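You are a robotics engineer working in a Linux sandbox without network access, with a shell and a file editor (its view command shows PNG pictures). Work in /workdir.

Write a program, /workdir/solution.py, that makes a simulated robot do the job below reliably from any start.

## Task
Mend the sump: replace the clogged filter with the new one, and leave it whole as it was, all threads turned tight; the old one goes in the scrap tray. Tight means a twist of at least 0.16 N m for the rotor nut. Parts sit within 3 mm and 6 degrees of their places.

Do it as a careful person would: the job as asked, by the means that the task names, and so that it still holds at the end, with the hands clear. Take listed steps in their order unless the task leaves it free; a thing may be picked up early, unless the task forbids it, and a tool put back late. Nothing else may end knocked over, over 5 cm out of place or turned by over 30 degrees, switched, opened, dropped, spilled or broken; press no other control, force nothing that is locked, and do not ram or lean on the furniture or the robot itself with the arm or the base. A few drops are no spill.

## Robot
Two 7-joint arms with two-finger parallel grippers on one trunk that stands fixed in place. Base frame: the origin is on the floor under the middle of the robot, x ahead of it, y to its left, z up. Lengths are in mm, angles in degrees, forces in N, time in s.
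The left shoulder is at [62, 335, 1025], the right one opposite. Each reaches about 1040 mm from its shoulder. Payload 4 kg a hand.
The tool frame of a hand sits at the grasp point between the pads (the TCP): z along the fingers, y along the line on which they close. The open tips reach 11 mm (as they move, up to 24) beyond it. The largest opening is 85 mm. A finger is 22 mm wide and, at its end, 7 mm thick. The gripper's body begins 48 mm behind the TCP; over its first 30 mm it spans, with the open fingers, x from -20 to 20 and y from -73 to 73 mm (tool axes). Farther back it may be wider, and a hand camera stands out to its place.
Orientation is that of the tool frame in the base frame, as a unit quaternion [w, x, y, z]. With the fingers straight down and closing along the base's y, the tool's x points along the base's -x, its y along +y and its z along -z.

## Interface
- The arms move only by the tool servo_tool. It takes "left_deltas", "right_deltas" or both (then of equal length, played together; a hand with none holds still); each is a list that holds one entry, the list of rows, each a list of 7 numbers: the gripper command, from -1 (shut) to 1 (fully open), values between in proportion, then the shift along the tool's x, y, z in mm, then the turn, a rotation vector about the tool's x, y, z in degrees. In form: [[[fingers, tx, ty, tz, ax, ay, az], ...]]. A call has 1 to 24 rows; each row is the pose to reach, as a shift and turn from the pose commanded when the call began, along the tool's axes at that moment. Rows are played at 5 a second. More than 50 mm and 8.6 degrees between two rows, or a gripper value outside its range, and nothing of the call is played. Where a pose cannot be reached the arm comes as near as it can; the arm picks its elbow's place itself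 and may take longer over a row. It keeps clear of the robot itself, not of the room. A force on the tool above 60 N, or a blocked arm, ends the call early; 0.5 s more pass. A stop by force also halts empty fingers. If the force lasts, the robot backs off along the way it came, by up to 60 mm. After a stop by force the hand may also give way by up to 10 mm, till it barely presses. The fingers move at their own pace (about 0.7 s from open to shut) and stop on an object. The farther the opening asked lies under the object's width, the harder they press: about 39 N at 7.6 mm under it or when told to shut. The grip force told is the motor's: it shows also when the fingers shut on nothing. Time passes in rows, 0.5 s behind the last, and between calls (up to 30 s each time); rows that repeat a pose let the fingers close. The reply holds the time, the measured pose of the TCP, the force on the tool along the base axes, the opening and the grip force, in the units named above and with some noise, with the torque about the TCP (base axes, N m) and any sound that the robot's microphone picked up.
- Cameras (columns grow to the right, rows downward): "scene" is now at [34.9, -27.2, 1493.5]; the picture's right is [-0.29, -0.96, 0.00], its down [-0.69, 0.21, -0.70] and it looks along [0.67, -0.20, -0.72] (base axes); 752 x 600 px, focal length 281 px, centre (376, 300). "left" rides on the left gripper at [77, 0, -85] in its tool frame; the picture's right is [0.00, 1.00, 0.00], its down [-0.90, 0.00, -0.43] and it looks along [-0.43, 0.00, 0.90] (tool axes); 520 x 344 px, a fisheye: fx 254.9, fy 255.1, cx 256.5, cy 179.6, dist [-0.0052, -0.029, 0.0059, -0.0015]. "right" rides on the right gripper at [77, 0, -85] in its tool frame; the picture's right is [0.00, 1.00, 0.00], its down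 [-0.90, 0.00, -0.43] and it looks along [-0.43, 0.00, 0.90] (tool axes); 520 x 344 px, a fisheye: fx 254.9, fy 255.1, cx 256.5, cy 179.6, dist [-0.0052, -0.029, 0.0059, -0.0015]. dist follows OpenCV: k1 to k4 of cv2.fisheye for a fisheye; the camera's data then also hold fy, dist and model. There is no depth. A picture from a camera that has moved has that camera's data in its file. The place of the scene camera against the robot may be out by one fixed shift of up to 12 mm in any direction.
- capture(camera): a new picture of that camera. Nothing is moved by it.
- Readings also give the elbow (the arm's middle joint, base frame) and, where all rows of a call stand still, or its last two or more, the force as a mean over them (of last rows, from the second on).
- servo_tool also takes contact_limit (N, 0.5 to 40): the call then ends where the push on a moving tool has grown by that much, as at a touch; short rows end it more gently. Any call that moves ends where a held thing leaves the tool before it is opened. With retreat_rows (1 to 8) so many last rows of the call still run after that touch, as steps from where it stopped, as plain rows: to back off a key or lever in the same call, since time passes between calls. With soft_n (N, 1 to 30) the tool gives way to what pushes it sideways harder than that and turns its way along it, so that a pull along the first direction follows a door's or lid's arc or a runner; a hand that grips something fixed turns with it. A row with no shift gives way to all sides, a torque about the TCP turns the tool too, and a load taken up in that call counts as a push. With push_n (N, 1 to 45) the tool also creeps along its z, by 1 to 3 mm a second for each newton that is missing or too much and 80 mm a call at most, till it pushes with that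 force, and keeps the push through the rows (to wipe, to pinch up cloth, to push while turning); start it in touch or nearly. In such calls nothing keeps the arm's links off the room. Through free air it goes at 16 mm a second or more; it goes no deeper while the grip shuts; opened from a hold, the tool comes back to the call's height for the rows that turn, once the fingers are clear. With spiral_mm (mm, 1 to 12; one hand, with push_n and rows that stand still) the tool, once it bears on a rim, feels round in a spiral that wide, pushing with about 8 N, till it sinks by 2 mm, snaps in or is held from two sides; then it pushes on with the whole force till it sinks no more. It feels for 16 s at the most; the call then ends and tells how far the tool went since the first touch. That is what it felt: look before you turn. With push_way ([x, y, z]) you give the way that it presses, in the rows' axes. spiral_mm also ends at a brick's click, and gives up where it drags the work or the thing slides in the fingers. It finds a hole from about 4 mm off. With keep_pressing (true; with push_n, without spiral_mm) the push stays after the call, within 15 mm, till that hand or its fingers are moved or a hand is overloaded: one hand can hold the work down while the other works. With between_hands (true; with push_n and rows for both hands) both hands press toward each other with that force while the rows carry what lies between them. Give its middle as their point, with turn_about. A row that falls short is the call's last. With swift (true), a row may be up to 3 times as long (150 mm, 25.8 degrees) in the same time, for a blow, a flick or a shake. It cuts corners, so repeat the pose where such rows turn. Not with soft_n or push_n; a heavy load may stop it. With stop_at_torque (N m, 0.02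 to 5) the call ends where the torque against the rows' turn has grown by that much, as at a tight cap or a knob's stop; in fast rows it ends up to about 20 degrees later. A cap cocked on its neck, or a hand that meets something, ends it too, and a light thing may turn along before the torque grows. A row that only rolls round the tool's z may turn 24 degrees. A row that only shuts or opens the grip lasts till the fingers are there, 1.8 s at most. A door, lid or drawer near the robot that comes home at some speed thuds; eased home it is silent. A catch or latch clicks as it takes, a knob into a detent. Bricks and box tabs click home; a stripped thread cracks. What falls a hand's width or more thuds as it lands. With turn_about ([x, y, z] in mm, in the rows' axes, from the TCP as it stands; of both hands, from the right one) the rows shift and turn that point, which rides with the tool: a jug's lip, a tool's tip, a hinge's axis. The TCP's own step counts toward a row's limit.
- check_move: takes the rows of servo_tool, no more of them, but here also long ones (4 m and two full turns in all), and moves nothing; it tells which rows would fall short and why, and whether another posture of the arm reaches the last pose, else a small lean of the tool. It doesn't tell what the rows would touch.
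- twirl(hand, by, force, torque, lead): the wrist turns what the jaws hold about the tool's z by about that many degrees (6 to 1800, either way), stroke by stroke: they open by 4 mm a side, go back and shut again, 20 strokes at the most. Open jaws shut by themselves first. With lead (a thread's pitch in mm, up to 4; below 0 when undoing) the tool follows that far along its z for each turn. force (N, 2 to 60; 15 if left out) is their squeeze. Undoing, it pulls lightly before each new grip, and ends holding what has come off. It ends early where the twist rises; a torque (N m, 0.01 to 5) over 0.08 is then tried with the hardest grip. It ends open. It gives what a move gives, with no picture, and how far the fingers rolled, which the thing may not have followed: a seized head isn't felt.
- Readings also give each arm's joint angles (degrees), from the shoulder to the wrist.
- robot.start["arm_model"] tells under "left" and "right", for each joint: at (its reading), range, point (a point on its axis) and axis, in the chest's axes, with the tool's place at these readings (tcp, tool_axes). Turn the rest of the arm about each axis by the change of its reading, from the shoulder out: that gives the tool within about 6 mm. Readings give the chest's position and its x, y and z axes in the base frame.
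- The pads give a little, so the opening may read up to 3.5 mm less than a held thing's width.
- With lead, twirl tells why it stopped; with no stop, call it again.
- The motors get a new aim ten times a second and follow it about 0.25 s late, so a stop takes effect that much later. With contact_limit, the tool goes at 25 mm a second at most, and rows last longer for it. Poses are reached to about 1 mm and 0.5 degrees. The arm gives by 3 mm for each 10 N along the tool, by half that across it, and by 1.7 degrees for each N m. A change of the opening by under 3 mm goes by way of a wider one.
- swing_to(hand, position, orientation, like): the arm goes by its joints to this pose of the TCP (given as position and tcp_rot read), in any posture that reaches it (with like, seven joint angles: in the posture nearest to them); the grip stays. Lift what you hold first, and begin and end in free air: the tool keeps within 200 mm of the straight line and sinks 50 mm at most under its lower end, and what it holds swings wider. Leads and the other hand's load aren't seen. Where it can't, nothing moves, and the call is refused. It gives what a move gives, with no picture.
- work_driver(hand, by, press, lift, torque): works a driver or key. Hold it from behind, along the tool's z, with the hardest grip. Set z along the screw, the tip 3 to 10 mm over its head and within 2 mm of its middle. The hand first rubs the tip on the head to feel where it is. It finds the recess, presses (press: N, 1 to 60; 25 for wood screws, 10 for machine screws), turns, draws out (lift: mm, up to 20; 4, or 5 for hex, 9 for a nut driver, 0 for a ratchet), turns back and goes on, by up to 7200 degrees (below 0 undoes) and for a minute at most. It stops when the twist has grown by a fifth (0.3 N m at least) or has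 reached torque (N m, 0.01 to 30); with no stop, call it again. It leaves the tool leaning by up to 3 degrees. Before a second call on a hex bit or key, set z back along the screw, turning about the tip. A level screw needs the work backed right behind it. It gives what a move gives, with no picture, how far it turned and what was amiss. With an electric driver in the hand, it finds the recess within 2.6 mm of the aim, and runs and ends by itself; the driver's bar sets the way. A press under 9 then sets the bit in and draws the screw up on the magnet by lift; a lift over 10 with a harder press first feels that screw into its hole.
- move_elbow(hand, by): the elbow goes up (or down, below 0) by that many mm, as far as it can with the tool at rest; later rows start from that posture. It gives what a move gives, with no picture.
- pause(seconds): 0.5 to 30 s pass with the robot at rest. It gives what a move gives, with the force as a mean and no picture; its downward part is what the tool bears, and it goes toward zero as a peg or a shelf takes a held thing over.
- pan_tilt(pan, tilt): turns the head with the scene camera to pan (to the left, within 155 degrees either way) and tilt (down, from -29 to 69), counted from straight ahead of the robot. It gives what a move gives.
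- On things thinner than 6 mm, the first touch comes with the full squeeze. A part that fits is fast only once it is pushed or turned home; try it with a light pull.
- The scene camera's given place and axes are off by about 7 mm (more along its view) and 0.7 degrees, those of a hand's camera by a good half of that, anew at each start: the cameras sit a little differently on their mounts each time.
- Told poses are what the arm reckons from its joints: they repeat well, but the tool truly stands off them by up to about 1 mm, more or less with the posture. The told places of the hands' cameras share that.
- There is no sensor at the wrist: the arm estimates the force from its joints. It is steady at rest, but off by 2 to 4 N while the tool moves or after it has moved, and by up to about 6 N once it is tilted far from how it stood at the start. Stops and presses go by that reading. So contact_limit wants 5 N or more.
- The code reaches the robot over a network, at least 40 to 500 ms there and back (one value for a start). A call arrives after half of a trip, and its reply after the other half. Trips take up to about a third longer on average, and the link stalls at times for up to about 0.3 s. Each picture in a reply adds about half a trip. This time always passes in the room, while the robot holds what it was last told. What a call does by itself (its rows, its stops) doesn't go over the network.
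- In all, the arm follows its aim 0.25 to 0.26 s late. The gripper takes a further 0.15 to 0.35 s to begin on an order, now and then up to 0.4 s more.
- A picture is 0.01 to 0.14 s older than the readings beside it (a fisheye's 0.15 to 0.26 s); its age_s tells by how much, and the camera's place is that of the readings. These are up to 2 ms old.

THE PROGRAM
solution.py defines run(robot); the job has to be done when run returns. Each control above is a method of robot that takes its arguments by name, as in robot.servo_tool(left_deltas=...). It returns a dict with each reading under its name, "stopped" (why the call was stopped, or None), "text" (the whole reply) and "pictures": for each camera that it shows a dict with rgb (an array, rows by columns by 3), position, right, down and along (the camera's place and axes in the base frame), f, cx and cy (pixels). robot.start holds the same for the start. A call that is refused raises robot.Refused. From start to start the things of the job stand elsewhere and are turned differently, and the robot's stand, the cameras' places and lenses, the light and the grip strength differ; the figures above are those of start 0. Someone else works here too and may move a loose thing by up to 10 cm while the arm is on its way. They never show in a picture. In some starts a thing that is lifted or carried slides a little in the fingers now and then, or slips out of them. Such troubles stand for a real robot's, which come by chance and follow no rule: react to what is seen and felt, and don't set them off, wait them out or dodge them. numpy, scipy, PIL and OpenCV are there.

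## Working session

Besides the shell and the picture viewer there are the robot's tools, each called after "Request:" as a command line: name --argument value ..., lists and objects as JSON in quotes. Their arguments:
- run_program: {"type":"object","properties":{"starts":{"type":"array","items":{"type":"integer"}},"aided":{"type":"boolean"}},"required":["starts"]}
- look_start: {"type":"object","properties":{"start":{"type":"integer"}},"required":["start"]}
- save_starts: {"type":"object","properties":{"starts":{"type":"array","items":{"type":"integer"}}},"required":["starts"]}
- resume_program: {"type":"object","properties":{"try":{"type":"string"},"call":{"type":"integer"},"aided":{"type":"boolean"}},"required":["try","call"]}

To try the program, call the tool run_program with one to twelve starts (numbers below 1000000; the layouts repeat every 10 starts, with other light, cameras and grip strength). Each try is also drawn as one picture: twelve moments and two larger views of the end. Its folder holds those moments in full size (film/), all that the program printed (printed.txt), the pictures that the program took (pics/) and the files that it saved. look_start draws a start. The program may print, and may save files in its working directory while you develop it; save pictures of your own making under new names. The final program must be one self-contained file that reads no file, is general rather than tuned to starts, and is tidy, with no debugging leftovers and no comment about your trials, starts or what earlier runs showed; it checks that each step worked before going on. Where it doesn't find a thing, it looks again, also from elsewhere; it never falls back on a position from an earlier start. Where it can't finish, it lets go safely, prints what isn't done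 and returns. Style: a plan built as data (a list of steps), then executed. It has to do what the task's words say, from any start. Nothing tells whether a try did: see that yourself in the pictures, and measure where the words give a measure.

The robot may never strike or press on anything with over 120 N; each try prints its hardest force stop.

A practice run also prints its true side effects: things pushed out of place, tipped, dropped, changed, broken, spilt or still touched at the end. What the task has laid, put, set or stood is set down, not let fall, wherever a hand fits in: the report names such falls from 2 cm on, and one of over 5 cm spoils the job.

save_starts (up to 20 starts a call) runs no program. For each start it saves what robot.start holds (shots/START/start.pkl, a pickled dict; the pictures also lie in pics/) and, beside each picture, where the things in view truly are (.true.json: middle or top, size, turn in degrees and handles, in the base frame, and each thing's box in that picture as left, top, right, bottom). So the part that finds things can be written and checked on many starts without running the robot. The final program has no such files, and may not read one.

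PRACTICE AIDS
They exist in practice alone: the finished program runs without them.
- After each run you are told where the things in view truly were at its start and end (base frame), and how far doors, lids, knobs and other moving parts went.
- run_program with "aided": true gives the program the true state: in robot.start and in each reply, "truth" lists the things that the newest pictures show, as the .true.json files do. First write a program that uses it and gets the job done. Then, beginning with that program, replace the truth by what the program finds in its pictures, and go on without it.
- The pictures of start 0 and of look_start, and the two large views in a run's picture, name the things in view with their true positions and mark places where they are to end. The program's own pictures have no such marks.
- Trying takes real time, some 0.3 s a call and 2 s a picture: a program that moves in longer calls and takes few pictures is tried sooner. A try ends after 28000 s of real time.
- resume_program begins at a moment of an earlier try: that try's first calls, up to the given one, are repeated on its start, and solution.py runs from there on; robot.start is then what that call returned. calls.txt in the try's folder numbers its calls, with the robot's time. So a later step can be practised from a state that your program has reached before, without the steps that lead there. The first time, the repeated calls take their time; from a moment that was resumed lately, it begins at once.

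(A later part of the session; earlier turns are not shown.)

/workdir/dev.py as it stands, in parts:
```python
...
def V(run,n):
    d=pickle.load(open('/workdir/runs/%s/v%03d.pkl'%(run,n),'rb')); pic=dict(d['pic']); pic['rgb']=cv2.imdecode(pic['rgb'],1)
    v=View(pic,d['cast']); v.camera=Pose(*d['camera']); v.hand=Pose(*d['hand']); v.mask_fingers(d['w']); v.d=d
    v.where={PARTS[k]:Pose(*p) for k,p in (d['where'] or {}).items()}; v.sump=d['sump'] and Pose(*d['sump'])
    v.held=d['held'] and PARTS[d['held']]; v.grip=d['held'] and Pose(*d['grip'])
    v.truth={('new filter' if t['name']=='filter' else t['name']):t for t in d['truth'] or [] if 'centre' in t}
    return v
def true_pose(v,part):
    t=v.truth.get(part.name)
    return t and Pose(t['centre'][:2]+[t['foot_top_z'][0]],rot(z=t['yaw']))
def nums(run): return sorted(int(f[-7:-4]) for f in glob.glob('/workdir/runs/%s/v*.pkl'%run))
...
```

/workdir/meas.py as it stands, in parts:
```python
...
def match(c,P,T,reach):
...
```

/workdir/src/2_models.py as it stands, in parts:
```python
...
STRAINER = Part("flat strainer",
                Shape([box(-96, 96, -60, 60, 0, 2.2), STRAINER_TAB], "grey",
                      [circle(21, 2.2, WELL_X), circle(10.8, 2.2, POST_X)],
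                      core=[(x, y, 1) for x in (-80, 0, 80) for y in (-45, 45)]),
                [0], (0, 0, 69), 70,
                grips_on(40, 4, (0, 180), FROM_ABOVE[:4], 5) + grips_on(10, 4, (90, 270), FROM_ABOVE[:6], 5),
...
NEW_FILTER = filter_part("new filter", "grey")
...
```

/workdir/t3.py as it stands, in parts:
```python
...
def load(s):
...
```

```bash
cd /workdir && grep -A60 'INSERT spray' runs/013_start6/log.txt | cut -c1-270; for s in 0 1 2 4 5 6 7 8 9; do ./hl 013_start$s | grep -e INHAND | cut -c1-150 | sed "s/^/$s /"; done | sort -k5,6 -s
```

```text
190  632.4 INSERT spray rotor [ 668.8 -249.8  841.3] y-89.3 t0.0 hand [ 668.8 -250.1  867.4]
191  634.2    . servo_tool 3  [669.5, -250.4, 910.5] F [0.8, -1.4, -0.4] w 42.0 q [0, 49, -17, 58, 13, 75, 76]  
192  635.3    . servo_tool 2  [668.5, -250.0, 910.6] F [0.2, -1.1, -0.6] w 42.0 q [0, 49, -17, 58, 13, 74, 76]  
193  640.3    . servo_tool 20 {'contact_limit': 7.0} [669.1, -250.0, 867.5] F [-0.7, -1.7, 0.9] w 42.0 q [0, 52, -17, 61, 14, 69, 76] STOP: stopped in row 20 (right hand): the force on the tool changed by as much as was asked; the commanded pose now lies on the row's li
194  641.6    . servo_tool 1  [669.1, -249.9, 867.5] F [-0.2, -1.6, 0.5] w 51.9 q [0, 52, -17, 61, 14, 69, 76]  
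195  643.7    . servo_tool 7  [669.3, -250.3, 912.4] F [1.0, -0.6, 0.2] w 51.9 q [0, 49, -17, 57, 13, 75, 77]  
196  643.7 SEE spray rotor 0.94 [ 668.5 -249.5  841.4] y-88.8 t0.0 TRUE [669.0, -250.0, 853.0] y-89.0 t0 z842.0 0.0s
196  643.7 PUT in the sump True
197  648.8    . servo_tool 19  [608.4, -625.1, 876.7] F [0.4, -1.2, 0.6] w 85.3 q [-24, 51, 10, 59, -8, 71, 5]  
198  648.8 SEE rotor nut 1.17 [ 608.2 -624.7  739.3] y-29.9 t0.0 TRUE [608.0, -625.0, 748.0] y-142.0 t0 z740.0 0.1s
198  648.8 PLAN rotor nut in the sump lean 0 open 48 wind 0 -> [ 668.8 -249.8  864.3] y0.7 t0.0 wind -7 0.0s
199  651.1    . servo_tool 6  [608.3, -625.2, 810.4] F [0.3, -1.9, -0.8] w 48.0 q [-24, 55, 10, 63, -9, 63, 5]  
200  651.1 SEE rotor nut 1.15 [ 608.  -625.   739.3] y-28.6 t0.0 TRUE [608.0, -625.0, 748.0] y-142.0 t0 z740.0 0.1s
201  652.9    . servo_tool 3  [608.8, -625.4, 795.3] F [0.7, -1.9, 0.5] w 48.0 q [-24, 56, 10, 63, -9, 61, 5]  
202  654.1    . servo_tool 2  [607.6, -625.0, 795.4] F [0.7, -1.6, 0.0] w 48.0 q [-24, 56, 9, 64, -9, 60, 5]  
203  656.6    . servo_tool 9 {'contact_limit': 7.0} [608.2, -625.1, 765.9] F [0.7, -1.7, 0.5] w 48.0 q [-24, 58, 9, 65, -9, 57, 5]  
204  658.6    . servo_tool 1  [608.3, -625.2, 766.3] F [0.5, -1.4, 0.3] w 29.5 q [-24, 58, 10, 65, -9, 58, 5]  
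205  662.7    . servo_tool 17 {'contact_limit': 25} [608.0, -625.1, 842.9] F [0.9, -1.8, -0.3] w 29.5 q [-24, 53, 10, 61, -8, 66, 4]  
206  665.9    . servo_tool 11 {'contact_limit': 25} [608.0, -625.3, 893.7] F [-0.3, -0.9, -1.0] w 29.3 q [-24, 50, 10, 58, -8, 73, 4]  
207  669.4    . servo_tool 14  [668.9, -249.0, 913.2] F [-0.3, -2.2, -0.3] w 29.3 q [9, 48, 3, 58, -2, 74, -6]  
208  669.4 INHAND rotor nut 1.01 d [ 1.1  0.  -4.1] rot [0.  0.6 0. ] [ 669.  -249.   890.7] y0.8 t0.8 TRUE [668.0, -249.0, 899.0] y-112.0 t1 z890.0
209  671.0    . servo_tool 2  [668.8, -251.1, 909.0] F [0.2, -2.0, 0.2] w 29.3 q [8, 48, 3, 57, -2, 75, -5]  
210  671.0 INHAND rotor nut 1.01 d [ 0.3  0.  -0.2] rot [0.  0.5 0. ] [ 668.8 -250.6  886.6] y0.8 t0.5 TRUE [668.0, -251.0, 895.0] y-112.0 t0 z886.0
210  671.0 INSERT rotor nut [ 668.8 -249.8  864.3] y0.7 t0.0 hand [ 668.3 -249.8  887.2]
211  672.8    . servo_tool 3  [669.2, -249.6, 906.6] F [0.3, -1.9, 0.6] w 29.3 q [9, 49, 3, 57, -2, 75, -6]  
212  673.9    . servo_tool 2  [667.8, -250.5, 907.5] F [0.4, -2.5, 0.0] w 29.3 q [9, 48, 3, 58, -2, 74, -6]  
213  676.3    . servo_tool 11 {'contact_limit': 7.0} [668.6, -249.6, 895.2] F [0.1, -2.5, 0.6] w 29.3 q [9, 49, 3, 59, -2, 73, -6] STOP: stopped in row 8 (right hand): the force on the tool changed by as much as was asked; the commanded pose now lies on the row's line, 
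214  738.5    . twirl  {'hand': 'right', 'by': 720, 'force': 30, 'lead': 1.25, 'torque': 0.35} [668.8, -249.5, 892.4] F [0.5, -1.6, 0.3] w 44.4 q [8, 49, 0, 58, 0, 73, -8]  
214  738.5      + {'fingers rolled': 720.0, 'strokes': 6}
215  802.2    . twirl  {'hand': 'right', 'by': 720, 'force': 30, 'lead': 1.25, 'torque': 0.35} [668.1, -249.8, 890.3] F [0.2, -2.0, 0.2] w 44.4 q [7, 49, -1, 59, 1, 72, -8]  
215  802.2      + {'fingers rolled': 720.0, 'strokes': 6}
216  865.6    . twirl  {'hand': 'right', 'by': 720, 'force': 30, 'lead': 1.25, 'torque': 0.35} [668.8, -249.3, 887.8] F [0.3, -0.7, -0.9] w 44.4 q [20, 51, 29, 61, -23, 74, -128] STOP: the twist at the wrist rose to the torque asked for  
216  865.6      + {'fingers rolled': 700.0, 'strokes': 6}
217  878.5    . twirl  {'hand': 'right', 'by': 60, 'force': 30, 'lead': 1.25, 'torque': 0.35} [669.2, -248.9, 887.9] F [-0.4, -0.9, 0.1] w 44.4 q [20, 51, 30, 61, -23, 74, -130] STOP: the twist at the wrist rose to the torque asked for  
217  878.5      + {'fingers rolled': 1.0, 'strokes': 2}
218  879.9    . servo_tool 1  [669.2, -248.9, 887.9] F [-0.6, -0.9, 0.1] w 41.6 q [20, 51, 30, 61, -23, 74, -130]  
219  882.0    . servo_tool 7  [669.0, -249.0, 933.8] F [-0.1, -2.0, -0.6] w 41.6 q [20, 49, 30, 56, -22, 80, -132]  
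220  882.0 SEE rotor nut 1.15 [ 667.6 -250.   864.3] y-134.3 t0.0 TRUE [668.0, -250.0, 874.0] y-112.0 t0 z865.0 0.0s
220  882.0 PUT in the sump True
221  887.3    . servo_tool 21  [466.1, -328.8, 1114.1] F [1.4, -1.1, 0.2] w 41.6 q [3, 12, 5, 80, -1, 88, 1]  
221  887.3 END
0  72  394.5 INHAND blue basket 0.88 d [0.4 0.1 0. ] rot [-0.  -0.1 -0. ] [606.3 -23.1 815.8] y30.1 t0.4 TRUE [607.0, -24.0, 847.0] y-76.0 t0 z817.0
0 166  574.2 INHAND blue basket 0.88 d [1.3 0.1 1. ] rot [-0.   1.4 -0. ] [ 666.9 -158.8  816.7] y14.9 t1.0 TRUE [667.0, -160.0, 849.0] y-89.0 t0 z818.0
1  73  374.0 INHAND blue basket 0.86 d [-0.7  0.1  0.1] rot [-0.  -0.5 -0. ] [608.7  24.5 818.3] y29.6 t0.5 TRUE [609.0, 24.0, 848.0] y-80.0 t0 z817.0
1 175  570.4 INHAND blue basket 0.85 d [0.3 0.1 0.2] rot [-0.   0.9  0. ] [ 668.4 -109.6  818.3] y15.2 t0.9 TRUE [668.0, -110.0, 848.0] y-97.0 t0 z818.0
2  74  404.2 INHAND blue basket 0.91 d [0.2 0.  0.2] rot [-0. -0. -0.] [607.3  26.3 815.4] y29.7 t0.2 TRUE [608.0, 26.0, 847.0] y-81.0 t0 z817.0
2 166  584.7 INHAND blue basket 0.89 d [-0.4  0.1 -0.3] rot [-0.  -0.8  0. ] [ 665.1 -110.1  817. ] y15.0 t1.1 TRUE [667.0, -110.0, 849.0] y-98.0 t0 z81
4  75  398.9 INHAND blue basket 0.89 d [-0.6 -0.1  1. ] rot [ 0.  -0.2  0. ] [606.2  80.1 815. ] y30.1 t0.1 TRUE [608.0, 81.0, 848.0] y-75.0 t0 z818.0
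4 167  577.1 INHAND blue basket 0.88 d [-0.8 -0.1  1.3] rot [ 0.  -0.6  0. ] [ 666.3 -159.9  815.6] y15.3 t0.9 TRUE [668.0, -160.0, 849.0] y-97.0 t0 z81
5  74  373.0 INHAND blue basket 0.87 d [ 0.6 -0.1 -0.6] rot [ 0.   0.4 -0. ] [ 608.3 -602.2  816.7] y-29.6 t0.3 TRUE [609.0, -601.0, 847.0] y-131.0 t0 z
5 167  558.8 INHAND blue basket 0.82 d [-0.1 -0.1 -0.1] rot [ 0.  -0.8 -0. ] [ 666.6 -212.2  817.3] y15.0 t0.8 TRUE [668.0, -211.0, 848.0] y-91.0 t0 z81
6  75  399.3 INHAND blue basket 0.88 d [ 0.5 -0.   0.6] rot [ 0. -0.  0.] [608.  -24.4 815.9] y30.0 t0.2 TRUE [608.0, -24.0, 848.0] y-75.0 t0 z817.0
6 171  592.6 INHAND blue basket 0.84 d [-0.1 -0.1  0.7] rot [ 0.  -0.7  0. ] [ 666.9 -159.3  817.1] y15.8 t0.6 TRUE [668.0, -159.0, 849.0] y-88.0 t0 z81
7  79  414.5 INHAND blue basket 0.80 d [-0.4  0.1  0.1] rot [-0.  -0.2 -0. ] [ 658.8 -649.   816.6] y-30.0 t0.2 TRUE [658.0, -649.0, 847.0] y-138.0 t0 z
7 176  613.4 INHAND blue basket 0.78 d [-1.1  0.1  0.5] rot [-0.  -1.2  0. ] [ 717.5 -108.4  817.6] y15.6 t0.9 TRUE [718.0, -109.0, 849.0] y-94.0 t0 z81
8  78  403.4 INHAND blue basket 0.81 d [-0.4  0.1  0.9] rot [-0.   0.1  0. ] [576.9 -38.5 815.1] y30.1 t0.2 TRUE [578.0, -39.0, 847.0] y-75.0 t0 z817.0
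8 178  598.8 INHAND blue basket 0.80 d [0.5 0.1 0.8] rot [-0.   1.1 -0. ] [ 667.5 -158.2  816. ] y15.6 t0.8 TRUE [668.0, -159.0, 848.0] y-90.0 t0 z817.0
9  77  400.7 INHAND blue basket 0.86 d [-1.6  0.1  0.5] rot [-0.  -0.7 -0. ] [594.   65.4 815.1] y29.9 t0.8 TRUE [594.0, 65.0, 847.0] y-76.0 t0 z817.0
9 176  587.0 INHAND blue basket 0.85 d [-2.6  0.1  0.8] rot [-0.  -1.2  0. ] [ 666.8 -160.1  817.5] y15.7 t1.1 TRUE [667.0, -160.0, 850.0] y-97.0 t0 z81
9 179  590.2 INHAND blue basket 0.82 d [-0.1  0.1 -0. ] rot [-0. -0. -0.] [ 669.7 -159.2  817.3] y15.3 t0.3 TRUE [670.0, -159.0, 850.0] y-98.0 t1 z819.0
0 109  468.2 INHAND clogged filter 0.84 d [ 2.  0. -1.] rot [ 0.   0.5 -0. ] [ 710.8 -556.8  816.2] y-52.4 t0.2 TRUE [709.0, -557.0, 847.0] y-159.0 t0 z
0 111  469.8 INHAND clogged filter 0.83 d [ 0.4  0.  -0.3] rot [ 0.   0.1 -0. ] [ 709.  -557.9  815.9] y-52.8 t0.3 TRUE [707.0, -558.0, 846.0] y-159.0 t
1 112  451.8 INHAND clogged filter 0.81 d [ 1.9  0.  -1.7] rot [0.  1.1 0. ] [ 683.8 -485.6  818.8] y-36.6 t0.9 TRUE [681.0, -485.0, 848.0] y-146.0 t0 z
1 114  453.5 INHAND clogged filter 0.83 d [-0.1  0.1  0.1] rot [0. 0. 0.] [ 681.3 -486.3  817.4] y-37.1 t0.2 TRUE [679.0, -486.0, 846.0] y-147.0 t1 z814
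2 108  476.3 INHAND clogged filter 0.70 d [-0.1  0.1 -1.6] rot [ 0.  -0.9 -0. ] [ 854.1 -569.2  818.1] y-45.1 t1.0 TRUE [855.0, -570.0, 849.0] y-155.0 t
4 107  467.8 INHAND clogged filter 0.93 d [ 0.1 -0.1 -0.7] rot [-0.  -0.8  0. ] [ 829.1 -566.1  815.2] y-57.8 t0.8 TRUE [830.0, -566.0, 847.0] y-163.0 t
5 107  443.4 INHAND clogged filter 0.78 d [ 3.6 -0.  -0.7] rot [-0.   1.4 -0. ] [ 703.5 -748.3  818.6] y-76.3 t1.2 TRUE [702.0, -746.0, 848.0] y-178.0 t
5 109  444.9 INHAND clogged filter 0.83 d [ 0. -0. -0.] rot [-0. -0. -0.] [ 701.4 -745.7  817.3] y-76.4 t0.3 TRUE [701.0, -744.0, 846.0] y-178.0 t1 z815
6 110  475.1 INHAND clogged filter 0.88 d [ 3.6  0.  -0.2] rot [0.  1.9 0. ] [ 776.6 -703.5  818. ] y-71.5 t1.7 TRUE [774.0, -702.0, 848.0] y-177.0 t0 z
6 112  477.1 INHAND clogged filter 0.96 d [ 0.2  0.1 -0.1] rot [-0.   0.1  0. ] [ 774.2 -704.1  816.9] y-71.5 t0.4 TRUE [773.0, -703.0, 846.0] y-177.0 t
7 116  491.2 INHAND clogged filter 0.71 d [ 1.6  0.1 -1.1] rot [ 0.   0.6 -0. ] [ 682.4 -504.1  819. ] y-50.2 t0.7 TRUE [680.0, -504.0, 849.0] y-158.0 t
7 118  492.9 INHAND clogged filter 0.75 d [-0.3  0.1  0.2] rot [ 0.  -0.3 -0. ] [ 682.  -504.8  817. ] y-49.7 t0.3 TRUE [680.0, -505.0, 847.0] y-158.0 t
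8 115  479.4 INHAND clogged filter 0.67 d [ 2.   0.1 -1.3] rot [ 0.  1. -0.] [ 730.5 -549.   818.1] y-54.5 t1.1 TRUE [729.0, -549.0, 848.0] y-160.0 t0 z
8 117  481.1 INHAND clogged filter 0.61 d [ 0.2  0.1 -0. ] rot [-0.   0.2  0. ] [ 730.  -548.9  816.6] y-54.4 t0.3 TRUE [728.0, -549.0, 847.0] y-160.0 t
9 112  473.0 INHAND clogged filter 0.65 d [ 1.   0.1 -1.2] rot [-0.   1.1 -0. ] [ 733.8 -598.5  818. ] y-45.0 t1.1 TRUE [731.0, -598.0, 848.0] y-151.0 t
0  90  429.2 INHAND flat strainer 0.94 d [ 0.  -0.  -1.3] rot [-0.  -0.3 -0. ] [ 681.6 -398.5  817.3] y179.8 t0.6 TRUE [681.0, -400.0, 828.0] y180.0 t0 
0 148  541.2 INHAND flat strainer 0.90 d [ 1.2  0.  -0.7] rot [-0.  -0.4  0. ] [ 667.1 -202.8  886.9] y-90.0 t0.3 TRUE [668.0, -204.0, 897.0] y-90.0 t0 
1  93  411.7 INHAND flat strainer 0.91 d [-0.3  0.  -1.2] rot [-0.  -0.3 -0. ] [ 669.  -664.7  819. ] y179.6 t0.5 TRUE [668.0, -665.0, 827.0] y180.0 t0 
1 153  533.3 INHAND flat strainer 0.89 d [0.1 0.1 1.3] rot [-0.  -1.2  0.1] [ 666.4 -154.   885.2] y-90.0 t1.3 TRUE [666.0, -154.0, 894.0] y-90.0 t0 z88
2  89  435.8 INHAND flat strainer 0.92 d [ 0.2 -0.  -1.3] rot [-0.  -0.3 -0.1] [ 681.9 -379.   816.3] y-180.0 t0.2 TRUE [682.0, -380.0, 827.0] y180.0 t0
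2 146  549.8 INHAND flat strainer 0.89 d [ 0.9  0.  -1.4] rot [-0.  -0.4  0.1] [ 666.5 -153.5  886.2] y-89.8 t0.5 TRUE [667.0, -154.0, 896.0] y-90.0 t0 
4  90  430.5 INHAND flat strainer 0.85 d [-0.  -0.1 -0.8] rot [-0.   0.6 -0.8] [ 652.9 -430.8  816.1] y-179.4 t0.5 TRUE [653.0, -431.0, 828.0] y180.0 t0
4 147  542.1 INHAND flat strainer 0.80 d [ 0.1 -0.1 -0.8] rot [ 0.  -0.3 -0.3] [ 667.6 -205.3  885.9] y-89.5 t0.5 TRUE [668.0, -206.0, 897.0] y-90.0 t0 
5  90  406.2 INHAND flat strainer 0.94 d [ 0.9 -0.1 -0.5] rot [ 0.  -0.3 -0.4] [ 653.  -482.2  816.4] y-179.3 t0.2 TRUE [653.0, -481.0, 826.0] y-180.0 t
5 147  517.7 INHAND flat strainer 0.89 d [ 0.5 -0.  -1.1] rot [ 0.  -0.3  0.2] [ 667.6 -256.   887.8] y-90.6 t0.6 TRUE [667.0, -256.0, 897.0] y-90.0 t0 
6  92  434.4 INHAND flat strainer 0.92 d [ 0.2 -0.  -0.7] rot [-0.  -0.5 -0.2] [ 682.9 -429.4  817. ] y-179.4 t0.2 TRUE [682.0, -430.0, 827.0] y180.0 t0
6 152  557.5 INHAND flat strainer 0.92 d [ 0.9 -0.  -0.8] rot [-0.  -0.4 -0. ] [ 668.1 -204.7  887.1] y-89.6 t0.6 TRUE [668.0, -205.0, 897.0] y-90.0 t0 
7  96  450.8 INHAND flat strainer 0.88 d [-0.5  0.1 -1.2] rot [-0.1 -0.7  0.1] [ 718.3 -348.8  817.2] y-180.0 t0.6 TRUE [717.0, -349.0, 826.0] y180.0 t0
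7 155  568.3 INHAND flat strainer 0.82 d [ 0.4  0.1 -0.7] rot [-0.  -0.7  0. ] [ 718.  -154.   888.7] y-89.9 t0.2 TRUE [718.0, -155.0, 898.0] y-90.0 t1 
8  96  439.8 INHAND flat strainer 0.91 d [-0.6  0.2 -1.1] rot [-0.  -0.5  0.4] [ 667.2 -399.4  817.3] y179.7 t0.7 TRUE [667.0, -400.0, 827.0] y180.0 t0 
8 157  561.1 INHAND flat strainer 0.80 d [ 0.   0.1 -0.6] rot [-0.  -0.5  0.3] [ 668.2 -203.2  886.3] y-90.2 t0.7 TRUE [669.0, -204.0, 897.0] y-90.0 t0 
9  94  435.0 INHAND flat strainer 0.88 d [-0.7  0.  -0.5] rot [-0.   0.1 -0.1] [ 668.9 -429.9  816.6] y179.8 t0.4 TRUE [668.0, -430.0, 827.0] y179.0 t0 
9 153  548.5 INHAND flat strainer 0.88 d [-0.7  0.   4.8] rot [-0.  -1.4 -0.5] [ 668.5 -204.9  881.2] y-89.0 t1.1 TRUE [668.0, -205.0, 892.0] y-90.0 t0 
9 156  551.6 INHAND flat strainer 0.92 d [-0.  0.  0.] rot [-0.   0.1 -0.1] [ 669.4 -204.   885.6] y-88.9 t0.3 TRUE [669.0, -205.0, 896.0] y-90.0 t1 z88
0 129  503.8 INHAND new filter 0.75 d [ 0.8  0.  -0.8] rot [ 0.  -0.4  0. ] [ 667.  -158.7  798.1] y45.1 t0.3 TRUE [667.0, -160.0, 829.0] y146.0 t0 z798
1 133  488.4 INHAND new filter 0.79 d [ 0.7  0.1 -1.2] rot [ 0.  -0.2 -0. ] [ 667.7 -109.2  800. ] y60.2 t0.3 TRUE [667.0, -109.0, 829.0] y98.0 t0 z798.
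2 125  510.8 INHAND new filter 0.77 d [ 1.6  0.1 -1.3] rot [-0. -0.  0.] [ 666.9 -108.9  797.4] y45.1 t0.2 TRUE [667.0, -110.0, 828.0] y36.0 t0 z797.0
2 127  512.1 INHAND new filter 0.77 d [ 0.1  0.1 -0.1] rot [-0.  0. -0.] [ 667.7 -109.2  797.1] y45.6 t0.3 TRUE [668.0, -110.0, 828.0] y37.0 t0 z797.0
4 128  505.0 INHAND new filter 0.74 d [-0.7 -0.1 -0.2] rot [ 0.  -0.8  0. ] [ 667.  -160.7  795.3] y45.1 t0.5 TRUE [668.0, -160.0, 828.0] y58.0 t0 z796.
5 128  480.4 INHAND new filter 0.75 d [ 0.3 -0.1 -0.5] rot [ 0.  -1.5 -0. ] [ 668.3 -211.4  797.8] y44.7 t1.3 TRUE [669.0, -210.0, 828.0] y114.0 t0 z797
6 129  511.4 INHAND new filter 0.77 d [ 0.7  0.  -0.2] rot [ 0.  -0.4  0. ] [ 666.9 -159.4  797.8] y45.5 t0.7 TRUE [667.0, -160.0, 828.0] y8.0 t0 z797.0
7 137  531.0 INHAND new filter 0.77 d [ 0.5  0.1 -1.6] rot [-0. -1.  0.] [ 716.8 -108.9  798.1] y60.3 t1.0 TRUE [717.0, -109.0, 828.0] y-105.0 t1 z796.0
8 137  520.8 INHAND new filter 0.70 d [-0.6  0.1 -0.1] rot [ 0.  -0.5  0. ] [ 666.5 -158.7  797.1] y45.7 t0.7 TRUE [667.0, -159.0, 828.0] y-140.0 t0 z79
9 132  509.8 INHAND new filter 0.76 d [-2.1  0.1 -0.1] rot [ 0.  -0.8 -0. ] [ 667.9 -160.6  796.8] y45.3 t0.9 TRUE [667.0, -160.0, 829.0] y174.0 t0 z798
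9 134  511.4 INHAND new filter 0.74 d [-0.1  0.1  0. ] rot [ 0.  -0.1  0. ] [ 668.1 -160.6  797.4] y45.8 t0.2 TRUE [668.0, -160.0, 829.0] y174.0 t1 z798
0  40  333.0 INHAND rotor nut 0.94 d [ 1.3  0.  -1.1] rot [0.  1.2 0. ] [592.8  51.8 816.3] y29.7 t1.1 TRUE [593.0, 50.0, 825.0] y-84.0 t0 z816.0
0 204  650.8 INHAND rotor nut 0.94 d [ 1.3  0.1 -1.1] rot [ 0.   0.6 -0. ] [ 668.4 -249.2  885.7] y15.5 t0.6 TRUE [668.0, -250.0, 894.0] y-103.0 t0 z886
1  38  309.7 INHAND rotor nut 0.93 d [1.9 0.1 0.6] rot [ 0.   2.3 -0. ] [ 595.4 -394.4  816.6] y-0.1 t2.1 TRUE [594.0, -395.0, 823.0] y-112.0 t1 z815.0
1  40  311.3 INHAND rotor nut 0.94 d [ 0.1  0.1 -0.1] rot [ 0.  -0.3 -0. ] [ 593.8 -395.3  818.5] y-0.1 t0.1 TRUE [593.0, -396.0, 825.0] y-112.0 t1 z816
1 214  644.9 INHAND rotor nut 0.95 d [ 0.5  0.1 -1.3] rot [ 0.   1.2 -0. ] [ 670.  -199.7  889.3] y14.7 t1.1 TRUE [669.0, -201.0, 896.0] y-100.0 t0 z887
2  40  337.1 INHAND rotor nut 0.99 d [ 0.7  0.  -0.3] rot [ 0.  -0.1 -0. ] [ 593.  -634.2  816.4] y-30.3 t0.3 TRUE [593.0, -635.0, 825.0] y-143.0 t0 z81
2 203  661.2 INHAND rotor nut 0.93 d [ 1.7  0.1 -1.5] rot [ 0.   0.7 -0. ] [ 668.9 -199.2  887.5] y15.2 t0.4 TRUE [669.0, -200.0, 896.0] y-98.0 t1 z888.
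2 205  662.6 INHAND rotor nut 0.93 d [ 0.4  0.1 -0.4] rot [0.  0.4 0. ] [ 668.1 -200.   886.3] y15.2 t0.8 TRUE [668.0, -201.0, 895.0] y-98.0 t1 z886.0
4  39  330.9 INHAND rotor nut 0.94 d [ 0.9 -0.1  2.6] rot [-0.   1.6  0. ] [668.3 -25.  812.9] y29.8 t1.8 TRUE [668.0, -25.0, 822.0] y-82.0 t1 z814.0
4  41  332.3 INHAND rotor nut 0.93 d [-0. -0.  0.] rot [-0.  -0.1  0. ] [668.3 -25.  815.1] y30.3 t0.1 TRUE [668.0, -25.0, 825.0] y-82.0 t1 z816.0
4 201  646.7 INHAND rotor nut 0.97 d [-0.  -0.1  0.3] rot [-0.   0.2 -0. ] [ 666.9 -250.5  885.7] y0.0 t0.5 TRUE [667.0, -250.0, 896.0] y-110.0 t0 z887.
5  40  306.5 INHAND rotor nut 0.95 d [ 0.9 -0.  -1.5] rot [-0.   1.2  0. ] [591.8  -2.3 818.3] y30.2 t0.9 TRUE [591.0, -2.0, 826.0] y119.0 t1 z817.0
5 206  628.0 INHAND rotor nut 0.98 d [ 1.5 -0.1 -1. ] rot [-0.  1.  0.] [ 667.6 -302.5  886.9] y-0.2 t1.1 TRUE [667.0, -302.0, 894.0] y87.0 t1 z886.0
5 208  629.4 INHAND rotor nut 0.98 d [ 0.2 -0.  -0.2] rot [-0.  0. -0.] [ 667.7 -300.5  887.9] y-0.1 t0.1 TRUE [667.0, -300.0, 895.0] y87.0 t1 z886.0
6  39  329.6 INHAND rotor nut 1.00 d [1.1 0.  2.4] rot [-0.   1.2 -0. ] [ 609.3 -625.7  815.3] y-29.9 t1.5 TRUE [609.0, -626.0, 824.0] y-142.0 t1 z815.0
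6  41  331.3 INHAND rotor nut 0.99 d [ 0.1  0.  -0.1] rot [-0.   0.1 -0. ] [ 608.2 -624.7  815.5] y-30.4 t0.2 TRUE [608.0, -625.0, 824.0] y-143.0 t1 z81
6 208  669.4 INHAND rotor nut 1.01 d [ 1.1  0.  -4.1] rot [0.  0.6 0. ] [ 669.  -249.   890.7] y0.8 t0.8 TRUE [668.0, -249.0, 899.0] y-112.0 t1 z890.0
6 210  671.0 INHAND rotor nut 1.01 d [ 0.3  0.  -0.2] rot [0.  0.5 0. ] [ 668.8 -250.6  886.6] y0.8 t0.5 TRUE [668.0, -251.0, 895.0] y-112.0 t0 z886.0
7  39  340.2 INHAND rotor nut 0.90 d [ 0.4  0.1 -0.1] rot [ 0.  -0.4 -0. ] [ 598.4 -183.4  817.3] y15.0 t0.5 TRUE [598.0, -184.0, 825.0] y-97.0 t1 z816.
7 215  686.2 INHAND rotor nut 0.86 d [ 0.3  0.1 -1.1] rot [ 0.  -0.8 -0. ] [ 719.4 -199.7  887.8] y15.3 t0.6 TRUE [718.0, -201.0, 895.0] y-96.0 t0 z887.
8  39  327.9 INHAND rotor nut 0.82 d [ 1.2  0.1 -1.8] rot [ 0.   0.2 -0. ] [ 609.1 -504.   819.1] y-14.9 t0.3 TRUE [609.0, -505.0, 828.0] y-127.0 t0 z81
8  41  329.6 INHAND rotor nut 0.85 d [ 0.4  0.1 -0.4] rot [0.  0.7 0. ] [ 609.  -504.8  815.9] y-14.9 t0.9 TRUE [609.0, -506.0, 824.0] y-127.0 t0 z816.0
8 215  678.5 INHAND rotor nut 0.81 d [ 1.1  0.1 -0.5] rot [ 0.   1.2 -0. ] [ 668.6 -247.8  886.5] y0.8 t1.0 TRUE [668.0, -249.0, 895.0] y-110.0 t0 z887.
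9  39  331.0 INHAND rotor nut 0.93 d [-0.4  0.1  0.1] rot [ 0.  -0.7 -0. ] [ 550.  -159.6  815.2] y14.9 t0.9 TRUE [549.0, -160.0, 824.0] y-99.0 t1 z815.
9 219  668.4 INHAND rotor nut 0.93 d [-0.5  0.1 -0.7] rot [ 0.   0.7 -0. ] [ 670.8 -249.4  885.2] y0.8 t0.7 TRUE [669.0, -250.0, 894.0] y-110.0 t0 z885.
0 185  616.2 INHAND spray rotor 0.80 d [ 0.9  0.1 -0.4] rot [ 0.  -0.5  0. ] [ 667.6 -248.3  886.3] y-89.6 t0.6 TRUE [668.0, -249.0, 898.0] y-90.0 t0 z8
1  57  345.1 INHAND spray rotor 0.79 d [-0.2  0.1 -0.8] rot [ 0.  -0.7  0. ] [ 712.6 -349.6  818. ] y164.7 t0.9 TRUE [712.0, -350.0, 828.0] y165.0 t1 z8
1 196  610.2 INHAND spray rotor 0.78 d [-0.5  0.1 -0.3] rot [ 0.  -0.3  0.2] [ 667.6 -200.1  887.6] y-90.0 t0.7 TRUE [668.0, -200.0, 897.0] y-90.0 t0 z8
2  56  371.6 INHAND spray rotor 0.78 d [-0.2  0.  -1.1] rot [ 0.  -1.4  0.2] [ 667.6 -603.3  816.3] y119.9 t1.5 TRUE [668.0, -605.0, 828.0] y120.0 t0 z8
2 186  626.7 INHAND spray rotor 0.79 d [ 0.8  0.1 -1. ] rot [ 0.  -0.9  0.2] [ 666.  -199.1  887.5] y-89.9 t0.6 TRUE [667.0, -199.0, 899.0] y-90.0 t0 z8
4  57  366.2 INHAND spray rotor 0.78 d [ 0.4 -0.1 -0.7] rot [-0.  -0.3 -0.3] [ 667.2 -656.1  816.4] y120.4 t0.5 TRUE [668.0, -656.0, 828.0] y120.0 t1 z8
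4 184  615.0 INHAND spray rotor 0.72 d [-0.6 -0.1 -0.3] rot [-0.  -0.7 -0.1] [ 667.6 -250.9  884.7] y-90.0 t1.1 TRUE [667.0, -251.0, 896.0] y-90.0 t0 z8
5  57  340.1 INHAND spray rotor 0.79 d [ 0.6 -0.1 -0.1] rot [-0.  -0.4 -0. ] [697.3 -77.2 817. ] y-180.0 t0.6 TRUE [698.0, -76.0, 828.0] y-180.0 t1 z816
5 186  593.3 INHAND spray rotor 0.78 d [ 0.4 -0.1  0.6] rot [-0.  -0.8 -2.2] [ 666.8 -301.7  886.7] y-88.3 t1.0 TRUE [667.0, -301.0, 897.0] y-88.0 t0 z8
5 188  594.8 INHAND spray rotor 0.77 d [ 0.3 -0.  -0.2] rot [-0.   0.3 -0. ] [ 667.4 -300.9  887.2] y-89.6 t0.4 TRUE [667.0, -300.0, 897.0] y-89.0 t1 z8
6  56  365.0 INHAND spray rotor 0.78 d [-0.2  0.1  0. ] rot [ 0.  -0.7  0. ] [ 711.9 -549.8  817.1] y-179.8 t1.1 TRUE [712.0, -550.0, 828.0] y180.0 t0 z
6 190  632.4 INHAND spray rotor 0.73 d [0.2 0.1 0. ] rot [ 0.  -0.6  0.1] [ 668.7 -249.9  887.2] y-89.8 t0.6 TRUE [669.0, -250.0, 898.0] y-90.0 t0 z887.
7  58  374.9 INHAND spray rotor 0.76 d [-1.   0.1 -0.4] rot [ 0.  -1.1  0.3] [657.7  24.8 816.7] y-120.3 t0.9 TRUE [658.0, 24.0, 828.0] y-120.0 t0 z816.
7 196  649.9 INHAND spray rotor 0.71 d [-1.   0.1  0. ] rot [ 0.  -1.2  0.2] [ 718.4 -200.7  887.4] y-90.1 t1.2 TRUE [718.0, -200.0, 899.0] y-90.0 t0 z8
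8  59  368.1 INHAND spray rotor 0.61 d [-0.2  0.1 -1. ] rot [ 0.  -0.1  0.4] [ 609.  -698.8  817.6] y89.5 t0.3 TRUE [608.0, -699.0, 828.0] y90.0 t1 z817
8 198  643.5 INHAND spray rotor 0.68 d [0.  0.1 0.2] rot [ 0.  -0.2  0.4] [ 667.5 -248.2  886.1] y-90.0 t0.0 TRUE [668.0, -248.0, 898.0] y-90.0 t0 z886.
9  56  365.8 INHAND spray rotor 0.77 d [-0.6 -0.1  1.6] rot [ 0.5 -0.7  4.5] [ 609.7 -669.7  814.1] y85.2 t1.0 TRUE [609.0, -669.0, 826.0] y85.0 t0 z814
9  58  367.4 INHAND spray rotor 0.81 d [ 0.2  0.1 -0.1] rot [ 0.   0.2 -0. ] [ 609.2 -670.5  816.2] y89.9 t0.2 TRUE [608.0, -670.0, 828.0] y89.0 t1 z815
9 198  632.4 INHAND spray rotor 0.73 d [-0.9  0.1  0.5] rot [ 0.1 -0.8  2.3] [ 669.5 -249.4  885.1] y-91.7 t0.7 TRUE [669.0, -249.0, 897.0] y-92.0 t0 z8
9 200  633.9 INHAND spray rotor 0.77 d [ 0.3  0.1 -0.1] rot [0.  0.3 0.1] [ 669.6 -250.   886.7] y-89.0 t0.3 TRUE [669.0, -250.0, 898.0] y-89.0 t1 z886.
```

```bash
cd /workdir && cat > moves.py <<'E'
import sys,re,glob,numpy as np
from dev import V,nums
for run in [r.split('/')[1] for pat in sys.argv[1:] for r in sorted(glob.glob('runs/'+pat))]:
    import pickle
    last={};lastheld=None
    for n in nums(run):
        d=pickle.load(open('runs/%s/v%03d.pkl'%(run,n),'rb'))
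        W=d['where'] or {}
        for t in d['truth'] or []:
            if 'centre' not in t: continue
            k={'filter':'new filter'}.get(t['name'],t['name']); c=np.array(t['centre'][:2])
            if k in W and k!=d['held']:
                e=np.linalg.norm(W[k][0][:2]-c)
                if e>12 and last.get(k)!=tuple(c): print(run,n,k,'believed',W[k][0].round(),'true',t['centre'],t['yaw'],t['tilt'],'hand',d['hand'][0].round()); last[k]=tuple(c)
E
python3 moves.py '013_*' '012_*'; for s in 0 1 2 4 5 6 7 8 9; do echo $s $(grep -c spiral runs/013_start$s/log.txt) $(grep -c TROUBLE runs/013_start$s/log.txt) $(grep -c heard runs/013_start$s/log.txt); done; grep -h heard runs/013_start*/log.txt | sed 's/.*heard/heard/' | sort | uniq -c
```

```text
013_start0 20 leaflet believed [ 958. -286.  871.] true [983.0, -284.0, 873.0] -82.0 0 hand [708. -27. 899.]
013_start1 20 leaflet believed [1008. -102.  873.] true [1031.0, -99.0, 873.0] -79.0 0 hand [ 801. -114.  897.]
013_start1 143 flat strainer believed [ 669. -665.  741.] true [686.0, -724.0, 750.0] -178.0 0 hand [ 664. -665.  812.]
013_start2 23 scrap tray believed [ 893. -577.  739.] true [857.0, -569.0, 757.0] -89.0 0 hand [ 842. -562.  875.]
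013_start2 23 leaflet believed [ 902. -272.  871.] true [928.0, -272.0, 873.0] -87.0 0 hand [ 842. -562.  875.]
013_start3 20 leaflet believed [968. -19. 871.] true [992.0, -18.0, 873.0] -86.0 0 hand [773. -68. 896.]
013_start3 22 scrap tray believed [ 654. -621.  739.] true [664.0, -609.0, 757.0] -114.0 0 hand [ 654. -621.  886.]
013_start3 76 blue basket believed [593.  75. 816.] true [455.0, 316.0, 24.0] 82.0 78 hand [589.  70. 976.]
013_start4 20 leaflet believed [ 849. -134.  871.] true [875.0, -134.0, 873.0] -89.0 0 hand [588.  -5. 898.]
013_start5 20 leaflet believed [ 849. -380.  872.] true [876.0, -377.0, 873.0] -85.0 0 hand [702.  11. 898.]
013_start6 20 leaflet believed [ 981. -352.  871.] true [1003.0, -353.0, 873.0] -83.0 0 hand [701. -46. 899.]
013_start6 139 flat strainer believed [ 684. -430.  739.] true [583.0, -429.0, 750.0] -179.0 0 hand [ 679. -430.  811.]
013_start7 20 leaflet believed [ 929. -150.  872.] true [954.0, -152.0, 873.0] -90.0 0 hand [609. 135. 901.]
013_start7 22 scrap tray believed [ 662. -513.  740.] true [680.0, -504.0, 757.0] -125.0 0 hand [ 664. -514.  887.]
013_start7 127 new filter believed [628. 150. 740.] true [678.0, 202.0, 771.0] -125.0 0 hand [622. 145. 854.]
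013_start8 20 leaflet believed [ 976. -149.  871.] true [1001.0, -152.0, 873.0] -93.0 0 hand [635.  20. 899.]
013_start8 85 new filter believed [645.  25. 739.] true [662.0, -39.0, 771.0] -160.0 0 hand [ 667. -204.  949.]
013_start9 20 leaflet believed [ 928. -237.  871.] true [951.0, -245.0, 873.0] -106.0 0 hand [606. -31. 900.]
012_start0 21 leaflet believed [ 567. -270.  871.] true [983.0, -284.0, 873.0] -82.0 0 hand [708. -26. 900.]
012_start0 23 scrap tray believed [ 729. -575.  739.] true [709.0, -558.0, 757.0] -113.0 0 hand [ 723. -572.  887.]
012_start2 23 scrap tray believed [ 890. -575.  739.] true [857.0, -569.0, 757.0] -89.0 0 hand [ 838. -560.  875.]
012_start2 23 leaflet believed [ 903. -272.  871.] true [928.0, -272.0, 873.0] -87.0 0 hand [ 838. -560.  875.]
012_start2 101 flat strainer believed [ 918. -122.  739.] true [668.0, -155.0, 819.0] -90.0 0 hand [ 667. -111.  907.]
012_start7 20 leaflet believed [ 928. -150.  872.] true [954.0, -152.0, 873.0] -90.0 0 hand [609. 138. 900.]
0 0 1 1
1 0 0 0
2 0 0 0
4 0 0 0
5 1 0 0
6 0 0 0
7 1 0 0
8 0 0 0
9 0 0 0
      1 heard': 'thud'} 
      1 heard': 'thud, thud'} 
```

```bash
cd /workdir && python3 - <<'E'
from dev import *
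for run,part,rng in (('013_start8',NEW_FILTER,(60,90)),('013_start7',NEW_FILTER,(120,132)),('013_start6',STRAINER,(132,142)),('013_start1',STRAINER,(136,146))):
    for n in nums(run):
        if rng[0]<=n<=rng[1]:
            v=V(run,n); t=true_pose(v,part); print(run,n,v.hand.p.round(),v.d['w'],v.d['held'],t and t.p)
E
grep -E '^ *(7[6-9]|8[0-5]) ' runs/013_start8/log.txt | cut -c1-150; grep -B4 -A4 spiral runs/013_start[57]/log.txt | cut -c1-260
```

```text
013_start8 64 [ 609. -700.  807.] 51.9 None [645.  25. 740.]
013_start8 66 [ 666. -158.  929.] 85.0 None [645.  25. 740.]
013_start8 68 [ 667. -160.  884.] 42.5 None [645.  25. 740.]
013_start8 78 [578. -38. 885.] 25.7 blue basket [645.  25. 740.]
013_start8 83 [578. -38. 853.] 36.3 None [645.  25. 740.]
013_start8 85 [ 667. -204.  949.] 85.0 None [662. -39. 740.]
013_start8 87 [ 667. -210.  879.] 56.2 None [662. -39. 740.]
013_start7 123 [ 681. -504.  857.] 61.6 None [627. 149. 740.]
013_start7 125 [614. 136. 900.] 85.1 None [627. 149. 740.]
013_start7 127 [622. 145. 854.] 68.4 None [678. 202. 740.]
013_start7 129 [661. 188. 852.] 68.4 None [678. 202. 740.]
013_start6 135 [ 662. -166.  854.] 62.4 None [ 683. -430.  740.]
013_start6 137 [ 683. -429.  880.] 85.3 None [ 683. -430.  740.]
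013_start6 139 [ 679. -430.  811.] 56.4 None [ 583. -429.  740.]
013_start6 141 [ 604. -430.  810.] 56.4 None [ 583. -429.  740.]
013_start1 139 [ 656. -130.  859.] 62.4 None [ 669. -666.  740.]
013_start1 141 [ 665. -662.  882.] 85.0 None [ 669. -666.  740.]
013_start1 143 [ 664. -665.  812.] 56.6 None [ 686. -724.  740.]
013_start1 145 [ 673. -726.  814.] 56.6 None [ 686. -724.  740.]
 76  401.0    . servo_tool 3 {'contact_limit': 25} [667.4, -159.0, 895.1] F [-1.1, -1.3, 0.6] w 25.7 q [15, 51, -1, 54, 1, 74, 0]  
 77  403.4    . servo_tool 8  [578.0, -39.1, 885.1] F [-0.5, 1.2, 1.0] w 25.7 q [27, 46, -4, 66, 4, 67, -1]  
 78  403.4 INHAND blue basket 0.81 d [-0.4  0.1  0.9] rot [-0.   0.1  0. ] [576.9 -38.5 815.1] y30.1 t0.2 TRUE [578.0, -39.0, 847.0] y-75.0 t0 z817.0
 79  407.8    . servo_tool 16 {'contact_limit': 7.0} [578.9, -40.8, 814.3] F [-0.8, -0.2, 0.8] w 25.7 q [27, 51, -4, 71, 4, 58, -2]  
 80  410.3    . servo_tool 9 {'contact_limit': 7.0} [579.2, -39.1, 808.3] F [-0.4, 0.2, 1.1] w 25.7 q [28, 52, -4, 71, 4, 57, -2] STOP: stopped in row
 81  412.1    . servo_tool 1  [579.3, -39.1, 808.3] F [0.1, -0.5, 0.4] w 36.3 q [28, 52, -4, 71, 4, 57, -2]  
 82  414.2    . servo_tool 7  [578.7, -39.0, 853.5] F [0.2, -1.3, 0.4] w 36.3 q [28, 48, -4, 69, 4, 63, -2]  
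 83  414.2 SEE blue basket 1.09 [579.2 -39.  739. ] y29.5 t0.0 TRUE [579.0, -39.0, 770.0] y-76.0 t0 z740.0 0.2s
 83  414.2 PUT on the bench True
 84  417.2    . servo_tool 9  [667.5, -205.3, 948.4] F [0.1, -1.0, -0.4] w 85.0 q [11, 47, 0, 53, 0, 80, 0]  
 85  417.2 SEE flat strainer 0.84 [ 667.4 -204.1  808.1] y-89.5 t0.0 TRUE [668.0, -205.0, 819.0] y-90.0 t0 z809.0 0.0s
 85  417.2 PLAN flat strainer on the bench lean 0 open 56 wind 79 -> [ 667.8 -399.5  739. ] y180.0 t0.0 wind 6 0.1s
runs/013_start5/log.txt-208  629.4 INSERT rotor nut [ 667.5 -301.1  864.9] y-0.1 t0.0 hand [ 666.9 -301.2  890.2]
runs/013_start5/log.txt-209  631.0    . servo_tool 3  [667.6, -300.8, 910.5] F [0.0, -0.4, 1.1] w 31.9 q [4, 48, 3, 59, -2, 75, -1]  
runs/013_start5/log.txt-210  632.0    . servo_tool 2  [666.9, -300.4, 910.0] F [-0.4, -1.1, 1.6] w 31.9 q [4, 48, 3, 59, -2, 75, -2]  
runs/013_start5/log.txt-211  633.8    . servo_tool 11 {'contact_limit': 7.0} [667.7, -301.1, 905.3] F [-1.4, -0.1, 2.1] w 31.9 q [4, 48, 3, 59, -2, 74, -1] STOP: stopped in row 5 (right hand): the force on the tool changed by as much as was asked; the commande
runs/013_start5/log.txt:212  651.6    . servo_tool 3 {'push_n': 10, 'spiral_mm': 4, 'push_way': ''} [668.5, -300.0, 897.4] F [4.1, -1.7, 5.1] w 31.7 q [4, 49, 2, 58, -2, 74, 0]  
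runs/013_start5/log.txt-212  651.6      + {'the right tool went since the first touch': [0.4, 0.1, -1.1]}
runs/013_start5/log.txt-213  653.0    . servo_tool 6 {'contact_limit': 7.0} [668.3, -300.1, 897.4] F [2.5, -0.6, 0.4] w 31.7 q [4, 48, 2, 60, -2, 73, -1] STOP: stopped in row 4 (right hand): the force on the tool changed by as much as was asked; the commanded 
runs/013_start5/log.txt-214  704.1    . twirl  {'hand': 'right', 'by': 720, 'force': 30, 'lead': 1.25, 'torque': 0.35} [668.6, -300.4, 895.0] F [-0.6, -0.4, -0.5] w 47.3 q [19, 52, 39, 61, -31, 78, -164]  
runs/013_start5/log.txt-214  704.1      + {'fingers rolled': 720.0, 'strokes': 5}
--
runs/013_start7/log.txt-196  649.9 INHAND spray rotor 0.71 d [-1.   0.1  0. ] rot [ 0.  -1.2  0.2] [ 718.4 -200.7  887.4] y-90.1 t1.2 TRUE [718.0, -200.0, 899.0] y-90.0 t0 z887.0
runs/013_start7/log.txt-196  649.9 INSERT spray rotor [ 719.2 -199.8  842.1] y-89.6 t0.0 hand [ 719.1 -199.6  869.1]
runs/013_start7/log.txt-197  651.7    . servo_tool 3  [719.4, -199.9, 912.5] F [2.0, 1.3, 1.0] w 42.2 q [8, 59, -12, 36, 10, 86, 76]  
runs/013_start7/log.txt-198  654.7    . servo_tool 20 {'contact_limit': 7.0} [719.4, -199.5, 891.6] F [-0.1, 0.4, 2.9] w 42.2 q [7, 60, -12, 38, 10, 83, 75] STOP: stopped in row 11 (right hand): the force on the tool changed by as much as was asked; the comman
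runs/013_start7/log.txt:199  658.3    . servo_tool 3 {'push_n': 10, 'spiral_mm': 4, 'push_way': ''} [718.9, -199.1, 869.0] F [0.7, -0.9, 3.3] w 42.2 q [7, 60, -12, 42, 11, 79, 75] STOP: stopped in row 3 (right hand): it sank and bears again, or is held from tw
runs/013_start7/log.txt-199  658.3      + {'the right tool went since the first touch': [-0.5, 0.5, -22.5]}
runs/013_start7/log.txt-200  659.6    . servo_tool 3 {'contact_limit': 7.0} [718.9, -199.1, 868.9] F [-0.6, -1.2, 8.2] w 42.2 q [7, 60, -12, 42, 11, 79, 75]  
runs/013_start7/log.txt-201  661.3    . servo_tool 1  [718.9, -199.0, 868.9] F [1.0, 0.1, 3.0] w 52.1 q [7, 60, -12, 42, 11, 79, 75]  
runs/013_start7/log.txt-202  663.4    . servo_tool 7  [718.7, -199.6, 910.2] F [0.1, -1.0, 0.8] w 52.1 q [8, 59, -12, 37, 10, 85, 76]  
```

```bash
cd /workdir && cat > seestat.py <<'E'
import sys,re,glob,collections,numpy as np
D=collections.defaultdict(list)
for pat in sys.argv[1:]:
  for f in sorted(glob.glob('runs/%s/log.txt'%pat)):
    for l in open(f):
        m=re.match(r' *(\d+) +[\d.]+ SEE ([a-z ]+) ([-\d.]+) \[ *([-\d.]+) +([-\d.]+) +([-\d.]+) *\].*',l)
        if m: D[m[2],'seat' if float(m[6])>745 else 'bench'].append((float(m[3]),f.split('/')[1][4:],m[1]))
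for k,v in sorted(D.items()):
    v.sort(); print(k,len(v),'median %.2f'%v[len(v)//2][0],' '.join('%.2f@%s:%s'%(a,b[5:],c) for a,b,c in v[:6]))
E
python3 seestat.py '013_start[0124-9]'
```

```text
('blue basket', 'bench') 27 median 1.10 1.05@7:166 1.06@7:84 1.06@9:167 1.07@5:158 1.07@6:163 1.08@6:80
('blue basket', 'seat') 27 median 1.11 1.07@7:182 1.09@4:66 1.10@4:64 1.10@7:67 1.10@9:185 1.10@9:65
('clogged filter', 'bench') 16 median 1.10 0.81@0:116 0.82@9:117 0.87@7:123 0.89@8:122 1.02@5:114 1.07@6:117
('clogged filter', 'seat') 11 median 1.11 0.84@1:119 1.07@7:105 1.10@6:99 1.10@8:105 1.11@1:101 1.11@1:103
('flat strainer', 'bench') 30 median 1.05 0.88@6:141 0.91@6:139 0.95@1:143 1.02@7:101 1.02@7:147 1.03@2:94
('flat strainer', 'seat') 27 median 0.83 0.73@7:162 0.76@0:154 0.76@4:154 0.77@2:153 0.79@2:83 0.79@6:159
('new filter', 'bench') 32 median 1.09 0.92@8:125 0.95@0:135 0.98@4:134 1.01@2:133 1.03@6:20 1.04@6:119
('new filter', 'seat') 6 median 1.01 0.94@9:140 0.99@6:135 1.00@8:143 1.01@5:134 1.02@1:139 1.02@7:143
('rotor nut', 'bench') 27 median 1.15 1.11@7:205 1.11@7:207 1.12@7:44 1.13@2:195 1.13@8:46 1.14@1:206
('rotor nut', 'seat') 27 median 1.09 1.04@4:25 1.06@4:211 1.06@7:24 1.06@9:27 1.07@9:229 1.07@9:25
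('scrap tray', 'bench') 24 median 0.99 0.92@2:23 0.92@8:117 0.93@4:107 0.93@8:115 0.94@6:22 0.95@5:107
('spray rotor', 'bench') 28 median 1.03 0.91@0:58 0.92@9:63 0.95@0:176 0.95@9:189 0.97@0:60 0.98@8:64
('spray rotor', 'seat') 27 median 0.92 0.85@7:46 0.89@0:191 0.89@4:50 0.89@6:48 0.90@0:49 0.90@4:48
```

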